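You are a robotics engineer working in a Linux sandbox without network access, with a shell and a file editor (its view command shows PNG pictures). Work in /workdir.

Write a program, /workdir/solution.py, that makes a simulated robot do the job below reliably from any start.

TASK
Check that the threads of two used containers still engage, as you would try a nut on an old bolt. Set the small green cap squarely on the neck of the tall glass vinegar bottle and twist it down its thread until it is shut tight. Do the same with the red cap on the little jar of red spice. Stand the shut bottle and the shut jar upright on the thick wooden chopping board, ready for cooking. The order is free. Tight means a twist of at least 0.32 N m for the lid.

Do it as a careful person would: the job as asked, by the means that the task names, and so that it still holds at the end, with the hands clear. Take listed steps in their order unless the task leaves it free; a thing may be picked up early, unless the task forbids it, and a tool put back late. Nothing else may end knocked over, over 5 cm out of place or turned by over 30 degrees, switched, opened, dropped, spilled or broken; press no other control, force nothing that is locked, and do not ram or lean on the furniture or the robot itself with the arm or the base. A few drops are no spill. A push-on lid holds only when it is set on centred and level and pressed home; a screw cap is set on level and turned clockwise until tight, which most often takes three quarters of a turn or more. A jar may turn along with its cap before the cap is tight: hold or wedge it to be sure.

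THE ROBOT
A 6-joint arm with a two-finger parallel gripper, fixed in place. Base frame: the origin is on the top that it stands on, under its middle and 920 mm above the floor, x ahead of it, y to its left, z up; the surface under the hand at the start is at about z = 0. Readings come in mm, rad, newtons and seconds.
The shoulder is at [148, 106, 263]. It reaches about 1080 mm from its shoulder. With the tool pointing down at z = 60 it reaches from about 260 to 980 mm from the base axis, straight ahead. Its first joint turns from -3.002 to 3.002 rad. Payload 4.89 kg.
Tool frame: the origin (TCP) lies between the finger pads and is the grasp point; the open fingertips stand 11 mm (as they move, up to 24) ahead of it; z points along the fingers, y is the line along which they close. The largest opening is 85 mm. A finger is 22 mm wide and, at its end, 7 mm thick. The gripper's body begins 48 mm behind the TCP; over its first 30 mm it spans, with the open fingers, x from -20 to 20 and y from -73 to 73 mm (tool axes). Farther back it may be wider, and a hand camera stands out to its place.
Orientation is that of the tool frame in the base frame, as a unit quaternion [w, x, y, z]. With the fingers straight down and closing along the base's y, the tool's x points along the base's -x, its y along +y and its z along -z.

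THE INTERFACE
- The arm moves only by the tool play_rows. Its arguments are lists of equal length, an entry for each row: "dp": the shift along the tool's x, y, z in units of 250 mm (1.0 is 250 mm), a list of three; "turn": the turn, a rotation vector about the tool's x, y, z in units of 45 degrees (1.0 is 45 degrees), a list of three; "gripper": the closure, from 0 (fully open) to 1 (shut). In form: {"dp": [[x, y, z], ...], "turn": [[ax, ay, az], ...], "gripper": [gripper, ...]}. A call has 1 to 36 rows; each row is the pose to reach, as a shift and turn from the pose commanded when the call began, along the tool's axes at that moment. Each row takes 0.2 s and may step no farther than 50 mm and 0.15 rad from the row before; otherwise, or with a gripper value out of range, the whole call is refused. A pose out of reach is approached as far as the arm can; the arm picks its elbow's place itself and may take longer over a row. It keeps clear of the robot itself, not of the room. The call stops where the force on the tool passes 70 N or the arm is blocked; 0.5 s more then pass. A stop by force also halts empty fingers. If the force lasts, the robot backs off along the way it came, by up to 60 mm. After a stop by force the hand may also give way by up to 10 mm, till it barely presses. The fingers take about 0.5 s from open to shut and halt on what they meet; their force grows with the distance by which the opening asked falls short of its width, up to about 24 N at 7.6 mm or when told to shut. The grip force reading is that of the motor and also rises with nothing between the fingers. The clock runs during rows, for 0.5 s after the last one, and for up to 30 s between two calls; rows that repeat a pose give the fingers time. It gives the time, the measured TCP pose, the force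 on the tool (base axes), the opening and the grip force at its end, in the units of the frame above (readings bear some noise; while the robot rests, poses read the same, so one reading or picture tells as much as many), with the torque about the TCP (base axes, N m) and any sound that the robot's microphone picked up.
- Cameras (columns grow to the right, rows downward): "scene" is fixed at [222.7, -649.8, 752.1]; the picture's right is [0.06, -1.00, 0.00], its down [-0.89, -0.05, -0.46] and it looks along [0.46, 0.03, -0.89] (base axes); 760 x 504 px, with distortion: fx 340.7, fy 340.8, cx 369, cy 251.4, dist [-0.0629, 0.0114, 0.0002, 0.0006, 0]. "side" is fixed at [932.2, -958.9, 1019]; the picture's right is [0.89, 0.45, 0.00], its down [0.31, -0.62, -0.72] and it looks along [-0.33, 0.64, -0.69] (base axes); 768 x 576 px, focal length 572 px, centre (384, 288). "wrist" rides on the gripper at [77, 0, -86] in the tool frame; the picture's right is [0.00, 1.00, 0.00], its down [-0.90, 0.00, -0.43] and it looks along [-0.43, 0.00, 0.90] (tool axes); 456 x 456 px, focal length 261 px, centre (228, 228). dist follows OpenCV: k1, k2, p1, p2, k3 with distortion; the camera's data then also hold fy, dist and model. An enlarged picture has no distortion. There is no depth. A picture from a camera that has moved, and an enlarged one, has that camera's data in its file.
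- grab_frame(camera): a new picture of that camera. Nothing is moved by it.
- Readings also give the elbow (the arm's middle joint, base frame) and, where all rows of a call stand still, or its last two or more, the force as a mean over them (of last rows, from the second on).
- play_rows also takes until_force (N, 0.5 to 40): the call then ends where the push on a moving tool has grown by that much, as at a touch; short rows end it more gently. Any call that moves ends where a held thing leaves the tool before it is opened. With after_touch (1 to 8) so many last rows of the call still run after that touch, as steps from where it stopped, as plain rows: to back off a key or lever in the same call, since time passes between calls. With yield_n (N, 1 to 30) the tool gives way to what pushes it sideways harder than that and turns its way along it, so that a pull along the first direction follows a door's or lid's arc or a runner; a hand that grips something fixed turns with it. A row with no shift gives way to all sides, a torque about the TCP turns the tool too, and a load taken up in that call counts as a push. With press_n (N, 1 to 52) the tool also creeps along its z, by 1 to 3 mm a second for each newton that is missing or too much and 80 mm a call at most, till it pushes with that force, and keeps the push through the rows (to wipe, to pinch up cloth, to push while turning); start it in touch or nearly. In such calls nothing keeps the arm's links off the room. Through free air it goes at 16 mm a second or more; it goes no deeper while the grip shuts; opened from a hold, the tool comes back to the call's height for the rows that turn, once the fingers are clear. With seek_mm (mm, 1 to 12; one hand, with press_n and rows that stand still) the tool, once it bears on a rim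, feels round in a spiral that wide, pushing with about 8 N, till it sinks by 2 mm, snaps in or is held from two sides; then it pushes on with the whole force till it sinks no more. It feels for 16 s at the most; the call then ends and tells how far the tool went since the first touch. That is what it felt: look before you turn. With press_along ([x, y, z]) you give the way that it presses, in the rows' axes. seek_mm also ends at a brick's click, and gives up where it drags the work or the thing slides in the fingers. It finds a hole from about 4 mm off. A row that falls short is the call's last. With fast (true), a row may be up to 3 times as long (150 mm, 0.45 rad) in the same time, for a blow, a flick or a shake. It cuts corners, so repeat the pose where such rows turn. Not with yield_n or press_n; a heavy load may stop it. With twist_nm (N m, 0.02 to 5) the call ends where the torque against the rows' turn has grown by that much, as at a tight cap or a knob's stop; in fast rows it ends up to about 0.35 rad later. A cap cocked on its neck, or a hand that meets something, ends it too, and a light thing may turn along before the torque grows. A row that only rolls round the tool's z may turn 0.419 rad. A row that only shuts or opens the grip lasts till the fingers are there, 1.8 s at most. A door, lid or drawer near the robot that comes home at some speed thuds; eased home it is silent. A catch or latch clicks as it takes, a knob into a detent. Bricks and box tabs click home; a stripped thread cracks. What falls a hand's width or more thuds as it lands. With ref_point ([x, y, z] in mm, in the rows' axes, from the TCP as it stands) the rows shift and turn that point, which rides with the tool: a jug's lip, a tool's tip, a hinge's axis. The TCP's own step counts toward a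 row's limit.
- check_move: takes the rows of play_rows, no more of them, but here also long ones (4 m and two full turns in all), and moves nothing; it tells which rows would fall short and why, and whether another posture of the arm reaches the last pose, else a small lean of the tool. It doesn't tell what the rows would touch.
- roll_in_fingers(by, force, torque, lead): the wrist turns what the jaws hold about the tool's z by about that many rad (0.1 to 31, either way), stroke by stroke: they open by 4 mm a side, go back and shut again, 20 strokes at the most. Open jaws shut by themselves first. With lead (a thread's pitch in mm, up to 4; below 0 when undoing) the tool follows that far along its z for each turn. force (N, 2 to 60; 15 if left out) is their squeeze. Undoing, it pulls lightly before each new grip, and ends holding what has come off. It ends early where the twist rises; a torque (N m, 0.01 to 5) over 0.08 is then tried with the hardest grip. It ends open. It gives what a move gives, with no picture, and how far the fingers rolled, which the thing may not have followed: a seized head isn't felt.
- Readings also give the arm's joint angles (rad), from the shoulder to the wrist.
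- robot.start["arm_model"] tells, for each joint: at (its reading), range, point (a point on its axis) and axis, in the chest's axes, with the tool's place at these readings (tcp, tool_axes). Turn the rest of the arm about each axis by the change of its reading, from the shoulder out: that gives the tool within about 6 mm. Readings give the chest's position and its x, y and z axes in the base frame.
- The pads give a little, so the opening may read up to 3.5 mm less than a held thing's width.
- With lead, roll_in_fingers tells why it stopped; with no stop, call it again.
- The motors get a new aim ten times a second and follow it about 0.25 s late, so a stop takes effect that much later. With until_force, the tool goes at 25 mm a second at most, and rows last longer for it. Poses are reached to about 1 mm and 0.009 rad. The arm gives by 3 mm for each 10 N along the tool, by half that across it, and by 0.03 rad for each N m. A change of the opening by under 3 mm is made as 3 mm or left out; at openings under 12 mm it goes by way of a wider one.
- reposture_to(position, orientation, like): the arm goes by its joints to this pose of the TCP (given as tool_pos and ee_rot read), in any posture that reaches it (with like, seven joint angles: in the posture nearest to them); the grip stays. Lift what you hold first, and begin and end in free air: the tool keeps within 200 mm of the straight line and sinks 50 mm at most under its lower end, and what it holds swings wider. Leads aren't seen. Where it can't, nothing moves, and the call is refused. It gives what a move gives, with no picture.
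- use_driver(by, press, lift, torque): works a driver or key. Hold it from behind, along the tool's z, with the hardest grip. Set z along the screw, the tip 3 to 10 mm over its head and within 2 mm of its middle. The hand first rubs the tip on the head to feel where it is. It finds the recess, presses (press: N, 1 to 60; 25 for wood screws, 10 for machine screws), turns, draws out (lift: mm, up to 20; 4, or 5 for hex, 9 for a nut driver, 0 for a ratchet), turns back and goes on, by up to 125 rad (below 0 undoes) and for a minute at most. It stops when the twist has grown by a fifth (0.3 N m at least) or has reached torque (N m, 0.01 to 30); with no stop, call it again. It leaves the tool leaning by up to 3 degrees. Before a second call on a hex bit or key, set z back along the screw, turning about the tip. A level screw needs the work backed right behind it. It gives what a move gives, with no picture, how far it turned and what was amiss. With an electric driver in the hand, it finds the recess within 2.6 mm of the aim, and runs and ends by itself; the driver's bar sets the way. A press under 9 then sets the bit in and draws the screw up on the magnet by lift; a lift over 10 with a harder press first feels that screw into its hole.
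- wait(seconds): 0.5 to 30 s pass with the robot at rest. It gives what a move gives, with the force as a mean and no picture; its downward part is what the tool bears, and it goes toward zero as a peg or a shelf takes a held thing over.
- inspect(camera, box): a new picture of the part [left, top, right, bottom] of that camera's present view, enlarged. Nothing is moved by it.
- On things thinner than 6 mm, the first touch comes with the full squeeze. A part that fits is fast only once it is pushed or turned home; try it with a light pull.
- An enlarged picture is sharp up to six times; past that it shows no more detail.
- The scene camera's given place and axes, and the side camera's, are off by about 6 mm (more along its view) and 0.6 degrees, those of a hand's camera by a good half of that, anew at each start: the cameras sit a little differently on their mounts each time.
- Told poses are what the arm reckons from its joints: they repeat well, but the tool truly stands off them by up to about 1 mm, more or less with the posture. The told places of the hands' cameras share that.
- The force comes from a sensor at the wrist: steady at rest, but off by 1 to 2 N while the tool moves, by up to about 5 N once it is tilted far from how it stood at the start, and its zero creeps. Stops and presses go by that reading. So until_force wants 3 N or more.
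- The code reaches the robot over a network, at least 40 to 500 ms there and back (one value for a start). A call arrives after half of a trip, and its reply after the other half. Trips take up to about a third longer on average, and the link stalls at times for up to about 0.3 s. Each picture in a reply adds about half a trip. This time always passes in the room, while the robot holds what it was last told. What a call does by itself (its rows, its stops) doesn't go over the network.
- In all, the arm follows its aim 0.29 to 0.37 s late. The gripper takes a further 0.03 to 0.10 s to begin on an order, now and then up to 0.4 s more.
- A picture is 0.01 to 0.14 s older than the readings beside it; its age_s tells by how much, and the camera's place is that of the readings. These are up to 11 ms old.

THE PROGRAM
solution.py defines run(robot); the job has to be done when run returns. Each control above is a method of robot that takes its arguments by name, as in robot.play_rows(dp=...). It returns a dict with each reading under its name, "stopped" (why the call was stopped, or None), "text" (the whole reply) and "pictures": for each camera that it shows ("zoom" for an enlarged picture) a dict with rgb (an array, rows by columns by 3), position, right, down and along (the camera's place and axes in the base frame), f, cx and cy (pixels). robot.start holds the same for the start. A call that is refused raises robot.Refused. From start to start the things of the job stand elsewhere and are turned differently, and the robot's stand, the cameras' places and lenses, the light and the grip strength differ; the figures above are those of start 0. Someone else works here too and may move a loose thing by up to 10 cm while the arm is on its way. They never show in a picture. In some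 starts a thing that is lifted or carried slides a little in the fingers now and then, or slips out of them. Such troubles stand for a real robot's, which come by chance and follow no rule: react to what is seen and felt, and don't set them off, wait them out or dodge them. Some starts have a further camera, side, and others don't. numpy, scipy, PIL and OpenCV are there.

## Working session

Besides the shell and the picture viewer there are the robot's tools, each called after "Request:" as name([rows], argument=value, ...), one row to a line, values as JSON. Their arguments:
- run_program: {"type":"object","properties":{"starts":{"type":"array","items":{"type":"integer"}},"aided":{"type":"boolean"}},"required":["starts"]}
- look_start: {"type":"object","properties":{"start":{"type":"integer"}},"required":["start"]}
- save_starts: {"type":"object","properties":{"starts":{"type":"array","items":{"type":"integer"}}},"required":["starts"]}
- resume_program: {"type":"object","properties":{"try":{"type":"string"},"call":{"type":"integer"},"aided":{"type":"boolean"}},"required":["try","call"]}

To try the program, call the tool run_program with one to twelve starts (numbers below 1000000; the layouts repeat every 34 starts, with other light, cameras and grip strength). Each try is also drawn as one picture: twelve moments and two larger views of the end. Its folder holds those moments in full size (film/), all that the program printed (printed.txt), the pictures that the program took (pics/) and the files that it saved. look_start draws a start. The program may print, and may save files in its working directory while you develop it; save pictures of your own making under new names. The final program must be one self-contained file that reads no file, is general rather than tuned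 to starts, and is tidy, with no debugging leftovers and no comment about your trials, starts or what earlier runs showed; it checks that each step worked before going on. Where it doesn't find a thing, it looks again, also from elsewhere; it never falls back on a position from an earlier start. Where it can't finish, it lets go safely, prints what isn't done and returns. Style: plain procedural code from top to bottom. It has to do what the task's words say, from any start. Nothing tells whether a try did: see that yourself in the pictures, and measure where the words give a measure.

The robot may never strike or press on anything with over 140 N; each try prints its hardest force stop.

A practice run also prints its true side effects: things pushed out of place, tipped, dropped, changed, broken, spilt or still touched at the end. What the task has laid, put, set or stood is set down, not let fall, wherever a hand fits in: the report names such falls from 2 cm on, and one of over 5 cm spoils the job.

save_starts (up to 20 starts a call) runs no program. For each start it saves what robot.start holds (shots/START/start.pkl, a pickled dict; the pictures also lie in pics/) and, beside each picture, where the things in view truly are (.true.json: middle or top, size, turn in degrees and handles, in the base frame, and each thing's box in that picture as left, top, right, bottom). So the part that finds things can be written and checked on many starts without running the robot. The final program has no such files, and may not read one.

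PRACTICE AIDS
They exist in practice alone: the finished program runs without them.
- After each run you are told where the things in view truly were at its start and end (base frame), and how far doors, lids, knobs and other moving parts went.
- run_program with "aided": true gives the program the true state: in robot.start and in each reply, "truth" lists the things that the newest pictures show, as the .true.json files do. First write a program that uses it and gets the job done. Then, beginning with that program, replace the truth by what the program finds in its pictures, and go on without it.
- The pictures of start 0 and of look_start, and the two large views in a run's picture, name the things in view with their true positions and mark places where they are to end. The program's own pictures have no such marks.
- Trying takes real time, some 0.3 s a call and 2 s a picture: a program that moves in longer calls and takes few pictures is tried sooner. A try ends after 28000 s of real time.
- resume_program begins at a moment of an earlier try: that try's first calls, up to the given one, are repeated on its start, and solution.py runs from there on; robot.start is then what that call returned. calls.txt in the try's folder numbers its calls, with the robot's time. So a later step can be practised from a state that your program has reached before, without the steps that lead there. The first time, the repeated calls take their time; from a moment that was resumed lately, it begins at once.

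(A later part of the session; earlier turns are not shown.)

```bash
cd /workdir; wc -l main.py devtail.py; sed -n 1,380p main.py
```

```text
  885 main.py
   68 devtail.py
  953 total
"""Screw the caps onto the spice jar and the vinegar bottle and stand both on the chopping board.

Everything is found with the wrist camera. The fingers run each cap down its thread. The last
twist is given with the palm, whose push holds the glass on the table; the narrow jar is wedged
against the side of the board as well. Lengths are in mm, angles in rad, forces in N.
"""
from types import SimpleNamespace

import cv2
import numpy as np
from scipy.spatial.transform import Rotation

# The robot
CAMERA_PLACE = (77.0, 0.0, -86.0)
CAMERA_TILT = np.radians(25.4)
CAMERA_F, CAMERA_SIZE = 261.0, 456
FULL_GAP = 85.0
PALM = 48.0             # behind the TCP
ROLL = 2.9              # how far the wrist rolls either way
UPRIGHT_REACH = 890.0   # farther out the hand has to lean
TRAVEL_Z = 335.0
SURVEY = [((400, -330, 470), -1.57, 0.0), ((400, -200, 470), -0.3, 0.0), ((430, 60, 470), 0.0, 0.0),
          ((640, 60, 470), 0.0, 0.2), ((600, -170, 470), 0.0, 0.1), ((790, -150, 470), 0.0, 0.4),
          ((820, 60, 470), 0.0, 0.45)]

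# The job
BOARD_LENGTH, BOARD_DEPTH, BOARD_TOP = 440.0, 429.0, 40.0
CAP_HEIGHT = 18.0
THREAD_DROP = 3.0       # how far a cap sinks from the start of its thread to its seat
HOVER = 6.0             # glass is carried this close above what it stands on
PALM_PUSH, WEDGE_PUSH = 53.0, 16.0
TIGHT = 0.45            # N m, with a margin over the 0.32 asked for
ATTEMPTS = 8

# A plan of the work top
CELL = 3.0
GRID_X, GRID_Y = np.meshgrid(np.arange(0.0, 1260, CELL), np.arange(-750.0, 300, CELL))

arm = SimpleNamespace()
room = SimpleNamespace()


class Setback(Exception):
    """A step did not turn out as it should."""


class Moved(Setback):
    """A thing was not where it had been seen, and has been found again nearby."""


# ---------------------------------------------------------------- the things

def redness(rgb):
    r, g, b = np.moveaxis(cv2.GaussianBlur(rgb.astype(np.float32), (0, 0), 0.8), 2, 0)
    return np.minimum(r - g, r - 2 * g + b) / (r + 20)


def greenness(rgb):
    r, g, b = np.moveaxis(cv2.GaussianBlur(rgb.astype(np.float32), (0, 0), 0.8), 2, 0)
    return np.maximum((g - np.maximum(r, b)) / (g + 20), -0.1)


def describe_things():
    """An outline is a list of level arcs (radius, height, from, to) with the thing's colour inside
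    (outside for a negative radius). Their degrees count both ways from the side facing the camera."""
    def thing(**facts):
        return SimpleNamespace(xy=None, foot=0.0, guesses=[], capped=False, tight=False, **facts)

    red = thing(name="red cap", tint=redness, radius=19.6, height=CAP_HEIGHT, width=39, grip_z=25.5,
                lean=0.4, outline=[(19.7, 0, 0, 80), (19.3, 17.3, 100, 180)])
    green = thing(name="green cap", tint=greenness, radius=15.8, height=CAP_HEIGHT, width=31.5, grip_z=25.5,
                  lean=0.4, outline=[(15.8, 0, 0, 80), (15.2, 17.6, 100, 180)])
    room.jar = thing(name="spice jar", tint=redness, radius=21.5, height=104.0, width=43, grip_z=70.0,
                     lean=0.6, cap=red, look_z=175.0, screw_push=15, wedged=True,
                     outline=[(15.0, 68.5, 110, 180), (16.0, 100, 0, 50), (21.9, 60, 64, 104)])
    room.bottle = thing(name="vinegar bottle", tint=greenness, radius=33.0, height=237.0, width=31, grip_z=228.0,
                        lean=0.87, cap=green, look_z=295.0, screw_push=8, wedged=False,
                        outline=[(15.9, 213, 0, 104), (-13.7, 215.9, 0, 80)])
    room.things = [red, green, room.jar, room.bottle]
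    room.board = None
    room.clutter = []


def outline_of(thing):
    if not thing.capped:
        return thing.outline
    return [(r, z + thing.height - CAP_HEIGHT, a, b) for r, z, a, b in thing.cap.outline]


def heading(angle):
    return np.array([np.cos(angle), np.sin(angle)])


def at(xy, z):
    return np.array([xy[0], xy[1], z], float)


# ---------------------------------------------------------------- moving

def orient(yaw, pitch=0.0):
    """The tool's axes: fingers down, leaning outward by pitch, turned by yaw about the vertical."""
    return Rotation.from_euler("yz", [-pitch, yaw]).as_matrix() @ np.diag([-1.0, 1.0, -1.0])


def middle_yaw(xy):
    """The yaw at which the wrist's roll is in the middle of its range."""
    x, y = xy[0] - 60, xy[1]
    return np.arctan2(y, x) - np.arcsin(134 / np.hypot(x, y))


def measured():
    w, x, y, z = arm.reply["ee_rot"]
    return np.array(arm.reply["tool_pos"], float), Rotation.from_quat([x, y, z, w]).as_matrix()


def adopt_measured():
    """Take the measured pose for the commanded one."""
    arm.p, axes = measured()
    joints = arm.reply["joint angles"]
    yaw = np.arctan2(-axes[0, 1], axes[1, 1])
    arm.yaw = yaw + 2 * np.pi * np.round((joints[0] - joints[-1] - yaw) / (2 * np.pi))
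    arm.pitch = np.arctan2(axes[:2, 2] @ heading(yaw), -axes[2, 2])


def move(p=None, yaw=None, pitch=None, step=40.0, turn=0.14, hold=0, **options):
    """Go straight to a pose. Returns False if the move ended early."""
    begin = np.r_[arm.p, arm.yaw, arm.pitch]
    end = np.r_[arm.p if p is None else p, arm.yaw if yaw is None else yaw, arm.pitch if pitch is None else pitch]
    change = end - begin
    count = int(np.ceil(max(1, np.linalg.norm(change[:3]) / step, np.linalg.norm(change[3:]) / turn)))
    rows = [begin + change * min(1, (i + 1) / count) for i in range(count + hold)]
    per_call = min(36, int(3 / turn))
    for first in range(0, len(rows), per_call):
        part, axes = rows[first:first + per_call], orient(arm.yaw, arm.pitch)
        arm.reply = arm.robot.play_rows(
            dp=[(axes.T @ (row[:3] - arm.p) / 250).tolist() for row in part],
            turn=[(Rotation.from_matrix(axes.T @ orient(*row[3:])).as_rotvec() / (np.pi / 4)).tolist() for row in part],
            gripper=[arm.closure] * len(part), **options)
        arm.p, (arm.yaw, arm.pitch) = part[-1][:3], part[-1][3:]
        if arm.reply["stopped"] or "out of reach" in arm.reply["text"]:
            adopt_measured()
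            if arm.held and "left the tool" in arm.reply["text"]:
                raise Setback(f"the {arm.held.name} slipped out of the fingers")
            return False
    return True


def go(p, yaw=None, pitch=None, **options):
    """A move through free air that has to arrive."""
    yaw, pitch = arm.yaw if yaw is None else yaw, arm.pitch if pitch is None else pitch
    for _ in range(3):
        if not move(p, yaw, pitch, **options):
            raise Setback(f"a move fell short ({arm.reply['stopped'] or 'out of reach'})")
        place, axes = measured()
        askew = Rotation.from_matrix(axes.T @ orient(yaw, pitch)).magnitude()
        if np.abs(place - arm.p).max() < 1.5 and askew < 0.016:
            return
        adopt_measured()


def go_exactly(p):
    go(p, hold=1)
    for _ in range(3):
        miss = p[:2] - measured()[0][:2]
        if np.linalg.norm(miss) < 0.3:
            return
        move(arm.p + at(miss, 0), hold=1)


def roll(yaw):
    if not move(yaw=yaw, turn=0.4, hold=2):
        raise Setback("the wrist could not turn")


def rise():
    if arm.p[2] < TRAVEL_Z - 5:
        go(at(arm.p, TRAVEL_Z) if arm.pitch < 0.1 else arm.p - orient(arm.yaw, arm.pitch)[:, 2] * 200)


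def travel(p, yaw, pitch=0.0):
    """Go over the top of everything to a pose."""
    rise()
    go(at(p, max(p[2], TRAVEL_Z)), yaw, pitch, hold=1)
    if p[2] < TRAVEL_Z:
        go(p, hold=1)


def feel(way, force=4):
    """Creep along a way. Returns whether the hand, or what it holds, met something."""
    return not move(arm.p + way, step=2, until_force=force)


def set_gap(gap):
    arm.closure = float(np.clip(1 - gap / FULL_GAP, 0, 1))
    arm.reply = arm.robot.play_rows(dp=[[0, 0, 0]], turn=[[0, 0, 0]], gripper=[arm.closure])


# ---------------------------------------------------------------- seeing

def project(camera, points):
    d = np.asarray(points, float) - camera["position"]
    depth = np.maximum(d @ camera["along"], 1e-3)
    return (camera["cx"] + camera["f"] * (d @ camera["right"]) / depth,
            camera["cy"] + camera["f"] * (d @ camera["down"]) / depth)


def take_picture(aim=None, half_width=None):
    """A wrist picture, enlarged round a point if one is given. The camera's place is reckoned
    from the tool's, so that what is measured in the picture fits the arm's own readings."""
    place, axes = measured()
    s, c = np.sin(CAMERA_TILT), np.cos(CAMERA_TILT)
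    camera = dict(position=place + axes @ arm.camera_place, right=axes[:, 1], down=axes @ [-c, 0, -s],
                  along=axes @ [-s, 0, c], f=CAMERA_F, cx=CAMERA_SIZE / 2, cy=CAMERA_SIZE / 2)
    half = CAMERA_SIZE if aim is None else max(38, int(CAMERA_F * half_width / np.linalg.norm(aim - camera["position"]) * 1.15))
    if 2 * half >= CAMERA_SIZE:
        shot = arm.robot.grab_frame(camera="wrist")["pictures"]["wrist"]
    else:
        left, top = (int(np.clip(v - half, 0, CAMERA_SIZE - 2 * half)) for v in project(camera, aim))
        shot = arm.robot.inspect(camera="wrist", box=[left, top, left + 2 * half, top + 2 * half])["pictures"]["zoom"]
    camera.update({key: shot[key] for key in ("rgb", "f", "cx", "cy")})
    return camera


def sample(picture, image, points):
    """The image's values where a two-dimensional array of points appears in the picture."""
    u, v = project(picture, points)
    return cv2.remap(image, (u - 0.5).astype(np.float32), (v - 0.5).astype(np.float32), cv2.INTER_LINEAR)


def from_above(picture, image, z):
    return sample(picture, image, np.dstack([GRID_X, GRID_Y, np.full_like(GRID_X, z)]))


def in_view(picture, z):
    """The cells of the plan that the picture shows at this height, clear of the fingers."""
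    v, u = np.mgrid[:picture["rgb"].shape[0], :picture["rgb"].shape[1]]
    across, down = (u - picture["cx"]) / picture["f"], (v - picture["cy"]) / picture["f"]
    free = down < 0.03 if arm.held else (down < 0.13) | ((np.abs(across) < 0.33) & (down < 0.65))
    return cv2.erode(from_above(picture, free.astype(np.float32), z), np.ones((9, 9))) > 0.99


def mosaic(pictures, z):
    seen = [in_view(picture, z)[..., None] for picture in pictures]
    total = sum(from_above(picture, picture["rgb"], z).astype(np.float32) * s for picture, s in zip(pictures, seen))
    return (total / np.maximum(sum(seen), 1)).astype(np.float32), sum(seen)[..., 0] > 0


def cell_of(xy):
    return (np.clip(np.round((xy[..., 1] - GRID_Y[0, 0]) / CELL).astype(int), 0, GRID_Y.shape[0] - 1),
            np.clip(np.round((xy[..., 0] - GRID_X[0, 0]) / CELL).astype(int), 0, GRID_X.shape[1] - 1))


def outline_contrast(picture, tint, outline, foot, centres, margin):
    """For each centre, the step in colour across the outline at points all along it."""
    facing = np.arctan2(*(picture["position"][:2] - centres).T[::-1])[:, None]
    steps = []
    for radius, z, first, last in outline:
        angles = np.radians(np.arange(first + 4, last, 8.0))
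        angles = facing + np.r_[angles, -angles]
        inside, outside = (sample(picture, tint, np.dstack([centres[:, :1] + r * np.cos(angles),
                                                            centres[:, 1:] + r * np.sin(angles),
                                                            np.full_like(angles, foot + z)]))
                           for r in (abs(radius - margin), abs(radius + margin)))
        steps.append(inside - outside)
    return np.hstack(steps)


def square_of(xy, reach, step):
    a = np.arange(-reach, reach + step / 2, step)
    return np.stack(np.meshgrid(xy[0] + a, xy[1] + a), -1).reshape(-1, 2)


def fit_outline(picture, tint, outline, foot, xy, reach):
    """Where within reach of xy the outline fits best, and the share of it that shows there."""
    tint = tint(picture["rgb"])
    centres = square_of(xy, reach, max(1.0, reach / 70))
    xy = centres[np.clip(outline_contrast(picture, tint, outline, foot, centres, 1.5), -0.1, 0.2).mean(1).argmax()]
    centres = square_of(xy, 2.1, 0.1)
    smooth = cv2.GaussianBlur(tint, (0, 0), 0.5 * picture["f"] / np.linalg.norm(picture["position"] - at(xy, foot + outline[0][1])))
    xy = centres[outline_contrast(picture, smooth, outline, foot, centres, 0.8).mean(1).argmax()]
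    return xy, float((outline_contrast(picture, tint, outline, foot, xy[None], 1.5) > 0.07).mean())


def sight(thing, reach):
    """Look for a thing within reach of where it is thought to be. Returns its place or None."""
    outline = outline_of(thing)
    aim = at(thing.xy, thing.foot + np.mean([arc[1] for arc in outline]))
    xy, share = fit_outline(take_picture(aim, reach + 28), thing.tint, outline, thing.foot, thing.xy, reach)
    return xy if share > 0.7 else None


def ring_kernel(inner, outer):
    a = np.arange(-14, 15) * CELL
    r = np.hypot(*np.meshgrid(a, a))
    kernel = ((r >= inner) & (r <= outer)).astype(np.float32)
    return kernel / kernel.sum()


def likely_places(pictures, masks, z, kernel):
    """Places, best first, at which the pictures agree on a patch of colour at this height."""
    total, views = np.zeros(GRID_X.shape), np.zeros(GRID_X.shape)
    for picture, mask in zip(pictures, masks):
        seen = in_view(picture, z)
        total += seen * np.sqrt(np.clip(cv2.filter2D(from_above(picture, mask, z), -1, kernel), 0, 1))
        views += seen
    score = np.where((views >= 2) & (GRID_X > 200), total / (views + 0.3), 0) ** 2
    places = []
    while len(places) < 3 and score.max() > 0.2:
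        best = np.unravel_index(score.argmax(), score.shape)
        places.append((float(score[best]), np.array([GRID_X[best], GRID_Y[best]])))
        score[np.hypot(GRID_X - GRID_X[best], GRID_Y - GRID_Y[best]) < 45] = 0
    return places


def blot_out(pictures, masks, xy, radius, bottom, top):
    points = np.array([at(xy + radius * heading(a), z) for a in np.arange(0, 6.28, 0.4) for z in (bottom, top)])
    for picture, mask in zip(pictures, masks):
        if ((points - picture["position"]) @ picture["along"]).min() > 30:
            cv2.fillConvexPoly(mask, cv2.convexHull(np.stack(project(picture, points), 1).astype(np.int32)), 0)


def guess_place(thing, pictures, masks):
    """Keep the likeliest places of a thing, on the table or on the board."""
    if thing is room.bottle and not thing.capped:
        z, kernel = 215, 2.5 * (ring_kernel(9, 18) - ring_kernel(24, 33))
    elif thing is room.jar:
        z, kernel = 90 if thing.capped else 68, ring_kernel(0, 19)
    else:
        r = thing.cap.radius if thing.capped else thing.radius
        z, kernel = thing.height - 8, ring_kernel(0, r - 2) - ring_kernel(r + 7, r + 16)
    found = [(score, xy, foot) for foot in (0.0, BOARD_TOP)
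             for score, xy in likely_places(pictures, masks, foot + z, kernel)
             if (board_distance(xy) < 0) == (foot > 0)]
    thing.guesses = [guess[1:] for guess in sorted(found, key=lambda guess: -guess[0])]
    thing.xy, thing.foot = thing.guesses.pop(0) if thing.guesses else (None, 0.0)


def find_board(pictures):
    """The board's rough place: a rectangle more yellow than what lies round its front half."""
    plan, seen = mosaic(pictures, BOARD_TOP)
    yellow = np.clip(plan[..., 1] - plan[..., 2], 0, 70)
    a = np.arange(-110, 111) * CELL
    x, y = np.meshgrid(a, a)
    best = (0.0, None, None)
    for angle in np.radians(np.arange(-45, 46, 3.0)):
        along, out = x * np.cos(angle) + y * np.sin(angle), y * np.cos(angle) - x * np.sin(angle)
        beyond = np.maximum(np.abs(along) - BOARD_LENGTH / 2, out - BOARD_DEPTH / 2)
        means = []
        for band in ((beyond > -30) & (beyond < 0), (beyond > 0) & (beyond < 30)):
            kernel = (band & (out > 0)).astype(np.float32)
            shown = cv2.filter2D(seen.astype(np.float32), -1, kernel, borderType=cv2.BORDER_CONSTANT)
            means.append(np.where(shown > 0.8 * kernel.sum(), cv2.filter2D(yellow, -1, kernel) / np.maximum(shown, 1), np.nan))
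        score = np.nan_to_num(means[0] - means[1])
        cell = np.unravel_index(score.argmax(), score.shape)
        if score[cell] > best[0]:
            best = (score[cell], np.array([GRID_X[cell], GRID_Y[cell]]), angle)
    if best[0] < 10:
        raise Setback("the chopping board is not in sight")
    room.board = SimpleNamespace(front=best[1] + BOARD_DEPTH / 2 * heading(best[2] + np.pi / 2), angle=best[2])


def by_board(along, out):
    """A point given along the board's front edge and outward from it."""
    board = room.board
    return (board.front + np.multiply.outer(along, heading(board.angle))
            + np.multiply.outer(out, heading(board.angle + np.pi / 2)))


def board_distance(xy):
    d = xy - by_board(0, -BOARD_DEPTH / 2)
    return np.maximum(np.abs(d @ heading(room.board.angle)) - BOARD_LENGTH / 2,
                      np.abs(d @ heading(room.board.angle + np.pi / 2)) - BOARD_DEPTH / 2)


def study_board():
    """Measure the board's front edge from straight above it, and note what lies on the board."""
    travel(at(by_board(0, -95), 400), room.board.angle - np.pi / 2)
    picture = take_picture()
    along, out = np.meshgrid(np.arange(-190.0, 191, 5), np.arange(-40.0, 40, 0.5), indexing="ij")
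    light = np.log(cv2.GaussianBlur(picture["rgb"][..., 1].astype(np.float32), (0, 0), 0.8) + 15)
```

```bash
cd /workdir; sed -n 381,800p main.py
```

```text
    strip = sample(picture, light, np.dstack([by_board(along, out), np.full_like(along, BOARD_TOP)]))
    edge = out[0, 4:-4][(strip[:, :-8] - strip[:, 8:]).argmax(1)]
    on_line = np.abs(edge - np.median(edge)) < 15
    for tolerance in (6, 3, 2):
        if on_line.mean() < 0.4:
            raise Setback("the front edge of the board does not show")
        slope, offset = np.polyfit(along[on_line, 0], edge[on_line], 1)
        on_line = np.abs(edge - offset - slope * along[:, 0]) < tolerance
    room.board.front, room.board.angle = by_board(0, offset), room.board.angle + np.arctan(slope)

    plan, seen = mosaic([picture], BOARD_TOP + 20)
    plan = cv2.GaussianBlur(plan, (0, 0), 2.5)
    paleness = (plan[..., 1] + plan[..., 2] / 2) / (plan[..., 0] + 1)
    top = seen & (board_distance(np.dstack([GRID_X, GRID_Y])) < -15)
    foreign = cv2.morphologyEx((top & (paleness > np.median(paleness[top]) + 0.17)).astype(np.uint8),
                               cv2.MORPH_OPEN, np.ones((7, 7)))
    room.clutter = [(np.array([x, y]), 15.0, BOARD_TOP + 60)
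                    for x, y, taken in zip(*(a[::4, ::4].ravel() for a in (GRID_X, GRID_Y, foreign))) if taken]


def map_table(pictures):
    """How far each cell of the plan is from the edge of the bare table, which is darker than all else."""
    plan, seen = mosaic(pictures, 0.0)
    light = cv2.medianBlur(plan[..., 1].astype(np.uint8), 7)
    along = np.arange(-100.0, 200, 5)
    table, board = (np.median(light[cell_of(by_board(along, out))]) for out in (90, -50))
    bare = (seen & (light < 0.62 * table + 0.38 * board) & (GRID_X > 250)).astype(np.uint8)
    bare = cv2.morphologyEx(bare, cv2.MORPH_CLOSE, np.ones((21, 21)))
    room.bare = cv2.distanceTransform(bare, cv2.DIST_L2, 5) * CELL


def survey():
    """Look the whole table over, each time from slightly different places."""
    if not arm.held:
        set_gap(FULL_GAP)
    shift = [(0, 0, 0), (-25, 50, -20), (10, -50, -40)][arm.surveys % 3]
    arm.surveys += 1
    pictures = []
    for place, yaw, pitch in SURVEY:
        go(np.add(place, shift), yaw, pitch, hold=1)
        pictures.append(take_picture())
    if room.board is None:
        find_board(pictures)
    map_table(pictures)

    reds = [np.clip((redness(picture["rgb"]) - 0.2) / 0.2, 0, 1) for picture in pictures]
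    tints = [greenness(picture["rgb"]) for picture in pictures]
    greens = [np.clip((tint - 0.04) / 0.12, 0, 1) for tint in tints]
    thin_greens = [np.clip(cv2.morphologyEx(tint, cv2.MORPH_TOPHAT, np.ones((9, 9))) / 0.12, 0, 1) for tint in tints]
    for vessel, cap_masks, masks in ((room.bottle, greens, thin_greens), (room.jar, reds, reds)):
        if vessel.capped:
            masks = cap_masks
        elif vessel.cap is not arm.held:
            guess_place(vessel.cap, pictures, cap_masks)
            if vessel.cap.xy is not None:
                blot_out(pictures, masks, vessel.cap.xy, vessel.cap.radius + 8, vessel.cap.foot, vessel.cap.foot + CAP_HEIGHT)
        guess_place(vessel, pictures, masks)
        if vessel is room.bottle and vessel.xy is not None:
            blot_out(pictures, reds, vessel.xy, vessel.radius + 4, vessel.foot + 30, vessel.foot + 130)


def is_far(thing):
    return np.linalg.norm(thing.xy) > UPRIGHT_REACH


def leaning_pose(thing, back):
    """The pose of a leaning hand this far short of its grip on a far thing."""
    yaw = np.arctan2(thing.xy[1], thing.xy[0] - 60)
    z = 206.0 if thing is room.bottle else thing.grip_z + 3
    return at(thing.xy, thing.foot + z) - orient(yaw, thing.lean)[:, 2] * (back + 5), yaw, thing.lean


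def locate(thing, yaw=None):
    """Make sure of a thing's place from a safe height. If it is not there, look round that place
    from both sides, and then at the other places that the survey offered."""
    while thing.xy is not None:
        for reach, turn in ((30, 0.0), (125, 0.0), (125, np.pi)):
            if is_far(thing):
                place, side, pitch = leaning_pose(thing, (TRAVEL_Z - thing.foot - thing.grip_z) / np.cos(thing.lean) + 40 + 20 * turn)
                travel(place, side, pitch)
            else:
                side = middle_yaw(thing.xy) + 1.5 if yaw is None else yaw
                travel(at(thing.xy, TRAVEL_Z + thing.foot), opposite_yaw(thing.xy, side) if turn else side)
            xy = sight(thing, reach)
            if xy is not None:
                thing.xy = xy
                return
        thing.xy, thing.foot = thing.guesses.pop(0) if thing.guesses else (None, 0.0)
    raise Setback(f"the {thing.name} is not in sight")


def opposite_yaw(xy, yaw):
    middle = middle_yaw(xy)
    return float(np.clip(yaw - np.pi * np.sign(yaw - middle), middle - ROLL, middle + ROLL))


def approach(thing, yaw):
    """Come over a thing at a safe height, unless the hand is over it already."""
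    if np.linalg.norm(arm.p[:2] - thing.xy) > 15 or arm.pitch > 0.1:
        thought = thing.xy
        locate(thing, yaw)
        if np.linalg.norm(thing.xy - thought) > 20:
            raise Moved(f"the {thing.name} has been moved")


def hover_over(thing, z, yaw):
    """Bring the hand to this height and yaw over a thing, and see where exactly the thing is."""
    approach(thing, yaw)
    if abs(yaw - arm.yaw) > 0.05:
        move(at(arm.p, max(z, arm.p[2])))
        roll(yaw)
    go(at(thing.xy, z), hold=1)
    xy = sight(thing, 16)
    if xy is None:
        rise()
        locate(thing, yaw)
        raise Moved(f"the {thing.name} has been moved")
    return xy


def centre_on(thing, z, yaw):
    """Like hover_over, but to a fraction of a millimetre. The mean of two views from opposite
    sides is free of the error in the camera's mounting, and their difference shows that error."""
    other_yaw = opposite_yaw(thing.xy, yaw)
    approach(thing, other_yaw)
    look_z = z if turning_room(thing, at(thing.xy, z)) > 10 else TRAVEL_Z - 40
    (first, first_axes), (second, second_axes) = [(hover_over(thing, look_z, side), measured()[1][:2, :2])
                                                  for side in (other_yaw, yaw)]
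    error = np.linalg.solve(first_axes - second_axes, first - second)
    if np.linalg.norm(error) > 10:
        raise Setback(f"the two views of the {thing.name} disagree")
    thing.xy = first - first_axes @ error
    arm.camera_place[:2] -= error
    if look_z > z and np.linalg.norm(hover_over(thing, z, yaw) - thing.xy) > 6:
        raise Moved(f"the {thing.name} has been moved")


# ---------------------------------------------------------------- keeping clear

def clearance(places, yaw, pitch=0.0, gap=FULL_GAP, skip=(), load=None):
    """For each place of the TCP, the level distance from the hand, the wrist and a carried thing
    to the nearest thing in their way. The hand is taken as a set of balls (x, y, z, radius)."""
    places = np.atleast_2d(places)
    finger = gap / 2 + 5
    balls = np.array([(0, side * y, z, r) for side in (-1, 1) for y, z, r in ((finger, 12, 13), (finger + 12, -22, 20), (52, -62, 26))]
                     + [(0, 0, -100, 46), (82, -18, -90, 32), (82, 18, -90, 32), (-45, 0, -100, 25), (0, 0, -242, 55)])
    offsets = balls[:, :3] @ orient(yaw, pitch).T
    ahead = middle_yaw(places.mean(0))
    wrist = [offsets[-1] - at(100 * heading(ahead) + right * heading(ahead + np.pi / 2), 0) for right in (0, 127)]
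    centres = places[:, None] + np.vstack([offsets, wrist])
    radii = np.r_[balls[:, 3], 60, 60]
    lows = centres[..., 2] - radii
    if load:
        centres = np.hstack([centres, places[:, None]])
        radii, lows = np.r_[radii, load.radius], np.c_[lows, np.zeros(len(places))]
    gaps = np.where(lows < BOARD_TOP, board_distance(centres[..., :2]) - radii, np.inf).min(1)
    standing = [(t.xy, t.radius, t.foot + t.height) for t in room.things
                if t.xy is not None and t is not arm.held and t is not load and all(t is not s for s in skip)]
    for xy, radius, top in standing + room.clutter:
        distances = np.linalg.norm(centres[..., :2] - xy, axis=2) - radii - radius
        gaps = np.minimum(gaps, np.where(lows < top + 5, distances, np.inf).min(1))
    return gaps


def turning_room(thing, place):
    return min(clearance(place, yaw, skip=[thing])[0] for yaw in np.arange(0, 2 * np.pi, 0.3))


def best_yaw(thing):
    """The yaw that leaves the most room round the hand as it grips a thing, and that room."""
    yaws = middle_yaw(thing.xy) + np.r_[np.arange(0.3, 2.8, 0.1), np.arange(-0.3, -2.8, -0.1)]
    place = at(thing.xy, thing.foot + thing.grip_z)
    rooms = np.array([min(clearance(place, yaw, gap=thing.width + 22, skip=[thing])[0], 60) for yaw in yaws])
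    return yaws[rooms.argmax()], rooms.max()


def route(thing, goal, z, yaw, pitch):
    """The corners of a short, clear way to carry a thing over the table, or None."""
    def narrowest(points):
        line = np.vstack([np.linspace(a, b, int(np.linalg.norm(b - a) / 8) + 2) for a, b in zip(points, points[1:])])
        return clearance(np.c_[line, np.full(len(line), z)], yaw, pitch, thing.width, load=thing).min()

    needed = min(20, narrowest([thing.xy, thing.xy]) - 1, narrowest([goal, goal]) - 1)
    corners = square_of((thing.xy + goal) / 2, 300, 30)
    corners = corners[(room.bare[cell_of(corners)] > thing.radius) & (np.linalg.norm(corners, axis=1) < max(UPRIGHT_REACH, np.linalg.norm(thing.xy)))]
    corners = sorted(corners, key=lambda c: np.linalg.norm(c - thing.xy) + np.linalg.norm(c - goal))
    for way in [[goal]] + [[corner, goal] for corner in corners]:
        if narrowest([thing.xy] + way) >= needed:
            return way
    return None


def bottle_margin():
    """How much room the bottle leaves for the work on the jar and for picking up the caps."""
    margins = [np.inf]
    for thing in room.things[:3]:
        if thing.xy is not None and thing is not arm.held and thing.foot == 0:
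            others = [t for t in room.things if t is not room.bottle]
            place = at(thing.xy, thing.grip_z)
            rooms = [clearance(place, yaw, skip=others)[0] for yaw in np.arange(0, 2 * np.pi, 0.4)]
            margins.append(min(rooms) if thing is room.jar else max(rooms))
    return min(margins)


def free_spots(thing, nearest):
    """Spots on the bare table where a thing is easy to work on, best first."""
    spots = square_of((650, -50), 260, 20)
    reach, edge = np.linalg.norm(spots, axis=1), room.bare[cell_of(spots)]
    others = [t for t in room.things if t is not thing and t.xy is not None]
    apart = np.min([np.linalg.norm(spots - t.xy, axis=1) for t in others] + [board_distance(spots) + 30], axis=0)
    cost = np.linalg.norm(spots - thing.xy, axis=1) - 4 * np.minimum(edge, 90) - 4 * np.minimum(apart, 170)
    good = (edge > thing.radius + 12) & (apart > 90) & (reach > nearest) & (reach < UPRIGHT_REACH - 30)
    return spots[good][np.argsort(cost[good])]


def lane(vessel):
    """Where along the board's front edge a vessel is best lifted onto it."""
    along = np.arange(-160.0, 161, 10)
    spots = by_board(along, -55)
    taken = [(t.xy, t.radius, 0) for t in room.things if t is not vessel and t.xy is not None] + room.clutter
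    free = np.full(len(along), 45.0)
    for out in (-55, 0, 40):
        for xy, radius, _ in taken:
            free = np.minimum(free, np.linalg.norm(by_board(along, out) - xy, axis=1) - radius - vessel.radius)
    preferred = 50 if vessel is room.jar else -70
    score = np.where(spots[:, 0] > 265, free - 0.1 * np.abs(along - preferred), -np.inf)
    if free[score.argmax()] < 10:
        raise Setback("there is no free place on the board")
    return along[score.argmax()]


# ---------------------------------------------------------------- handling

def close_on(thing):
    set_gap(0)
    gap = arm.reply["finger_gap"]
    if not -7 < gap - thing.width < 4:
        set_gap(thing.width + 22)
        raise Setback(f"the fingers closed to {gap:.0f} mm, not on the {thing.name}")
    arm.held = thing


def take(thing, yaw):
    """Grip a thing from above."""
    top = thing.foot + thing.height
    if thing.height > CAP_HEIGHT:
        set_gap(FULL_GAP)
        thing.xy = hover_over(thing, top + 40, yaw)
        go(at(thing.xy, top + 14))
    else:
        set_gap(thing.width + 24)
        centre_on(thing, top + 48, yaw)
        go_exactly(at(thing.xy, top + 28))
    if not move(at(arm.p, thing.foot + thing.grip_z), step=5, until_force=6):
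        raise Setback(f"the fingers met something beside the {thing.name}")
    set_gap(thing.width + 12)
    close_on(thing)


def take_leaning(thing):
    """Grip a far thing with the hand leaning outward."""
    set_gap(FULL_GAP)
    locate(thing)
    for back in (130, 70):
        go(*leaning_pose(thing, back), hold=1)
        xy = sight(thing, 20)
        if xy is None:
            locate(thing)
            raise Moved(f"the {thing.name} has been moved")
        thing.xy = xy
    go(*leaning_pose(thing, 0), step=15)
    set_gap(thing.width + 14)
    close_on(thing)


def held_xy():
    return (arm.p + orient(arm.yaw, arm.pitch)[:, 2] * 5)[:2] if arm.pitch > 0.1 else arm.p[:2]


def touch_down(depth):
    """Lower what is held until it stands, at most this far."""
    if not feel([0, 0, -depth]):
        raise Setback(f"the {arm.held.name} found nothing to stand on")
    arm.held.xy = held_xy()


def release():
    thing, arm.held = arm.held, None
    set_gap(thing.width + 10)
    set_gap(FULL_GAP if thing.height > CAP_HEIGHT else thing.width + 22)


def carry(goal):
    """Carry what is held low over the table and stand it at the goal, still in the fingers."""
    thing = arm.held
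    thing.xy = held_xy()
    offset, z = arm.p[:2] - thing.xy, arm.p[2] + HOVER
    way = route(thing, goal, z, arm.yaw, arm.pitch)
    if way is None:
        raise Setback(f"there is no clear way for the {thing.name}")
    go(at(arm.p, z), step=3)
    for corner in way:
        go(at(corner + offset, z), step=20)
    touch_down(HOVER + 5)


def fetch(thing):
    """Move a thing that is too far out, or in the way, to a free spot."""
    if is_far(thing):
        pose = leaning_pose(thing, 0)
    else:
        pose = at(thing.xy, thing.grip_z), best_yaw(thing)[0], 0.0
    for spot in free_spots(thing, 600 if is_far(thing) else 450):
        stands_at, thing.xy = thing.xy, spot
        roomy = thing is not room.bottle or bottle_margin() > 25
        thing.xy = stands_at
        if roomy and route(thing, spot, pose[0][2] + HOVER, *pose[1:]):
            break
    else:
        raise Setback(f"there is no free spot for the {thing.name}")
    take_leaning(thing) if is_far(thing) else take(thing, pose[1])
    carry(spot)
    release()


def make_room(vessel):
    if vessel is room.jar:
        locate(room.bottle)
    if room.bottle.xy is None:
        raise Setback("the vinegar bottle is not in sight")
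    if room.bottle.foot == 0 and bottle_margin() < 15:
        fetch(room.bottle)
    for thing in [vessel] if vessel.capped else [vessel, vessel.cap]:
        if thing.xy is None:
            raise Setback(f"the {thing.name} is not in sight")
        if is_far(thing):
            fetch(thing)


# ---------------------------------------------------------------- the steps of the job

def seat_in_fingers(cap):
    """Where the held cap appears, in the tool's axes."""
    place, axes = measured()
    foot = place[2] - cap.grip_z
    xy, _ = fit_outline(take_picture(at(place, foot + 9), 30), cap.tint, cap.outline, foot, place[:2], 12)
    return axes[:2, :2].T @ (xy - place[:2]) - arm.camera_place[:2]


def put_cap_on(vessel):
    """Set the cap on the neck and run it down the thread until the glass turns along."""
    cap = vessel.cap
    take(cap, best_yaw(cap)[0])
    seat = seat_in_fingers(cap)
    go(arm.p + [0, 0, 20], step=10)
    shut_z = vessel.foot + vessel.height - CAP_HEIGHT + cap.grip_z
    for _ in range(4):
        try:
            centre_on(vessel, vessel.foot + vessel.look_z, middle_yaw(vessel.xy) + ROLL)
        except Moved:
            if is_far(vessel) or bottle_margin() < 10:
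                raise
            continue
        if np.linalg.norm(seat_in_fingers(cap) - seat) > 0.7:
            raise Setback(f"the {cap.name} has slid in the fingers")
        go_exactly(at(vessel.xy, shut_z + THREAD_DROP + 16))
        if not feel([0, 0, -22]):
            raise Setback(f"the {cap.name} met no neck")
        if arm.p[2] < shut_z + THREAD_DROP + 4:
            break
    else:
        raise Setback(f"the {cap.name} does not go onto the neck")

    move(hold=3, press_n=vessel.screw_push)
    begin_z = measured()[0][2]
    move(yaw=arm.yaw - 5.2, turn=0.15, press_n=vessel.screw_push)
    sunk = begin_z - measured()[0][2]
    vessel.capped, vessel.xy, cap.xy = True, measured()[0][:2], None
    release()
    move(arm.p + [0, 0, 35])
    adopt_measured()
    if sunk < 1:
        print(f"the {cap.name} sank by only {sunk:.1f} mm")


def wedge(jar):
    """Stand the jar against the front of the board."""
    along = lane(jar)
    take(jar, room.board.angle)
    carry(by_board(along, jar.radius + 18))
    go(arm.p + [0, 0, 2.5])
    if not feel(at(by_board(0, -34) - room.board.front, 0), force=3):
        raise Setback("the jar did not meet the board")
    touch_down(7)
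    room.board.front = by_board(0, board_distance(jar.xy) - jar.radius)
    release()


def tighten(vessel):
    """Press the palm on the cap and turn it until the twist is high again and again."""
    if vessel.wedged:
        wedge(vessel)
        inward, yaw = -heading(room.board.angle + np.pi / 2), room.board.angle - np.pi / 2 + 1.2
        go(arm.p + [0, 0, 12])
        roll(yaw)
    else:
        inward, yaw = np.zeros(2), middle_yaw(vessel.xy) + 1.2
        set_gap(FULL_GAP)
        vessel.xy = hover_over(vessel, vessel.foot + vessel.height + 40, yaw)
    palm_z = vessel.foot + vessel.height - PALM
    go(at(vessel.xy, palm_z + 12), step=20, hold=2)
    idle_force, idle_twist = np.array(arm.reply["ft_force"]), arm.reply["moment"][2]
    if not feel([0, 0, -19], force=5) or abs(arm.p[2] - palm_z) > 4.5:
        raise Setback(f"the cap of the {vessel.name} is not at the height of a screwed-on cap")

    twists = []
    for _ in range(45):
        force = np.array(arm.reply["ft_force"]) - idle_force
        bearing = force[2] > PALM_PUSH - 6
        shift = at(inward * np.clip((WEDGE_PUSH + force[:2] @ inward) / 6, -1, 1) * bearing,
```

```bash
cd /workdir; cat devtail.py; cat mk lg; cat fits.py show.py; ls runs; nproc
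```

```text
# ======== DEV
import functools, pickle, time
np.set_printoptions(precision=1, suppress=True, linewidth=220)
DEV = SimpleNamespace(T={}, log=open('log.txt','w'), pics=[], t0=time.time())
def L(*a): print('%4d' % (time.time() - DEV.t0), *a, file=DEV.log, flush=True)
def _upd(r):
    for t in r.get('truth', []):
        n = t['name']
        if n == 'lid': n = 'red cap' if max(t['size']) > 35 else 'green cap'
        DEV.T[n] = t
class _Spy:
    def __init__(s, robot): s.r = robot; s.start = robot.start; s.Refused = robot.Refused; s.n = 0; _upd(robot.start)
    def __getattr__(s, k):
        f = getattr(s.r, k)
        def g(**kw):
            r = f(**kw); s.n += 1; _upd(r)
            if r.get('stopped') and 'as much as was asked' not in r['stopped'] or 'sound' in r.get('text','').lower(): L('   !!', s.n, r['text'][:260].replace('\n',' | '))
            return r
        return g
def _state(v):
    j, l = DEV.T.get(v.name), DEV.T.get(getattr(v, 'cap', v).name)
    if not j or not l: return ''
    s = 'true %s t%d' % (j['centre'], j['tilt'])
    if l is not j: s += ' cap %s t%d turned %d' % (l['centre'], l['tilt'], (getattr(v, 'rel0', 0) - l['yaw'] + j['yaw']) % 360)
    return s
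def _wrap(name, after):
    f = globals()[name]
    @functools.wraps(f)
    def g(*a, **k):
        try: r = f(*a, **k)
        except Setback as e:
            L(arm.robot.n, name, 'SETBACK', type(e).__name__, e); raise
        s = after(r, *a, **k)
        if s is not None: L(arm.robot.n, name, s)
        return r
    globals()[name] = g
def _err(t): return '%s %s%s' % (t.name[:5], t.xy, '' if t.xy is None or t.name not in DEV.T else ' e%s' % (t.xy - DEV.T[t.name]['centre'][:2]))
def _fit(r, picture, tint, outline, foot, xy, reach):
    DEV.pics.append((picture, tint.__name__, outline, foot, xy, reach, r, dict(DEV.T)))
    return 'reach %d share %.2f shift %s' % (reach, r[1], r[0] - xy) if r[1] < 0.9 else None
def _likely(r, pictures, masks, z, kernel):
    if not any(p is pictures for p in DEV.surv): DEV.surv.append(pictures)
DEV.surv = []
_wrap('likely_places', _likely)
_wrap('survey', lambda r: ' | '.join(_err(t) + ' +%d' % len(t.guesses) for t in room.things))
_wrap('study_board', lambda r: '%s %.3f clutter %d true %s' % (room.board.front, room.board.angle, len(room.clutter), DEV.T.get('chopping board', {}).get('centre')))
_wrap('fit_outline', _fit)
_wrap('hover_over', lambda r, t, z, yaw: None)
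_wrap('locate', lambda r, t, *a: None)
_wrap('centre_on', lambda r, t, z, yaw: '%s cam %s' % (_err(t), arm.camera_place[:2]))
_wrap('seat_in_fingers', lambda r, c: '%s %s' % (r, _state(c)))
_wrap('close_on', lambda r, t: '%s gap %.1f f %.1f p %s %s' % (t.name, arm.reply['finger_gap'], arm.reply['grip_force'], measured()[0], _state(t)))
_wrap('feel', lambda r, *a, **k: '%s %s F %s' % (r, measured()[0], arm.reply['ft_force']))
_wrap('route', lambda r, *a: r and str(r))
for _n in ('put_cap_on', 'tighten', 'stand_on_board', 'fetch', 'wedge'): _wrap(_n, lambda r, v: _state(v) + ' t=%d' % arm.reply['time_s'])
def _mv(r, *a, **k):
    if 'press_n' in k and 'yaw' not in k:
        v = min((room.jar, room.bottle), key=lambda t: 1e9 if t.xy is None else np.linalg.norm(t.xy - arm.p[:2]))
        if v.name in DEV.T and v.cap.name in DEV.T: v.rel0 = DEV.T[v.cap.name]['yaw'] - DEV.T[v.name]['yaw']
    if k.get('turn') == 0.04 or 'press_n' in k:
        v = min((room.jar, room.bottle), key=lambda t: 1e9 if t.xy is None else np.linalg.norm(t.xy - arm.p[:2]))
        return '  %s yaw %.2f F %s Mz %.2f %s' % (measured()[0], arm.yaw, arm.reply['ft_force'], arm.reply['moment'][2], _state(v)[-19:])
_wrap('move', _mv)
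_run = run
def run(robot):
    try: _run(_Spy(robot))
    finally: pickle.dump((DEV.pics, DEV.surv, DEV.T), open('data.pkl', 'wb'))
#!/bin/bash
cd /workdir; cat main.py devtail.py > solution.py; python -c "import solution"
#!/bin/bash
# lg START [grep pattern] : log of the newest run of that start
d=$(ls -d /workdir/runs/*_start$1 | tail -1); grep -E "${2:-.}" $d/log.txt | sed -E 's/array//g; s/\.0\b//g; s/ +/ /g; s/\[ /[/g' | cut -c1-${3:-200}
import pickle,glob,cv2,numpy as np
from show import sheet
import main as M
def fits(s,run=None):
    d=sorted(glob.glob(f'runs/{run or "*"}_start{s}'))[-1]
    return pickle.load(open(d+'/data.pkl','rb'))[0]
def draw(f,r=None,outline=None):
    pic,tint,ol,foot,xy,reach,res,T=f; r=r or res; ol=outline or ol
    im=pic['rgb'].copy(); fa=np.arctan2(*(pic['position'][:2]-r[0])[::-1])
    for rad,z,a,b in ol:
        t=np.radians(np.arange(a+4,b,8.)); t=fa+np.r_[t,-t]
        u,v=M.project(pic,np.c_[r[0][0]+abs(rad)*np.cos(t),r[0][1]+abs(rad)*np.sin(t),np.full(len(t),foot+z)])
        for x,y in zip(u,v): cv2.circle(im,(int(x),int(y)),2,(0,255,255),-1)
    cv2.putText(im,'%.2f r%d'%(r[1],reach),(5,30),0,1,(255,255,0),2)
    return im
import pickle,sys,cv2,numpy as np
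S=[0,4,6,7,8,10,11,15,16,21,22,31]
def load(s): return pickle.load(open(f'runs/016_start{s}/data.pkl','rb'))
def sheet(ims,n,sz,fn='v/a.jpg'):
    ims=[cv2.resize(np.ascontiguousarray(i[...,::-1]),(sz,sz) if np.isscalar(sz) else sz,interpolation=cv2.INTER_AREA) for i in ims]
    while len(ims)%n: ims.append(ims[0]*0)
    cv2.imwrite(fn,np.vstack([np.hstack(ims[i:i+n]) for i in range(0,len(ims),n)]),[1,92])
003_start9
004_start9
005_start9
006_start9
007_start9
008_start9
009_start9
010_start9
011_start9
012_start9
013_start9
014_start32
015_start9
016_start0
016_start10
016_start11
016_start15
016_start16
016_start21
016_start22
016_start31
016_start4
016_start6
016_start7
016_start8
017_start0
018_start1
018_start10
018_start11
018_start15
018_start2
018_start22
018_start24
018_start3
018_start31
018_start4
018_start7
018_start9
019_start1
019_start10
019_start11
019_start22
019_start4
019_start9
2
```

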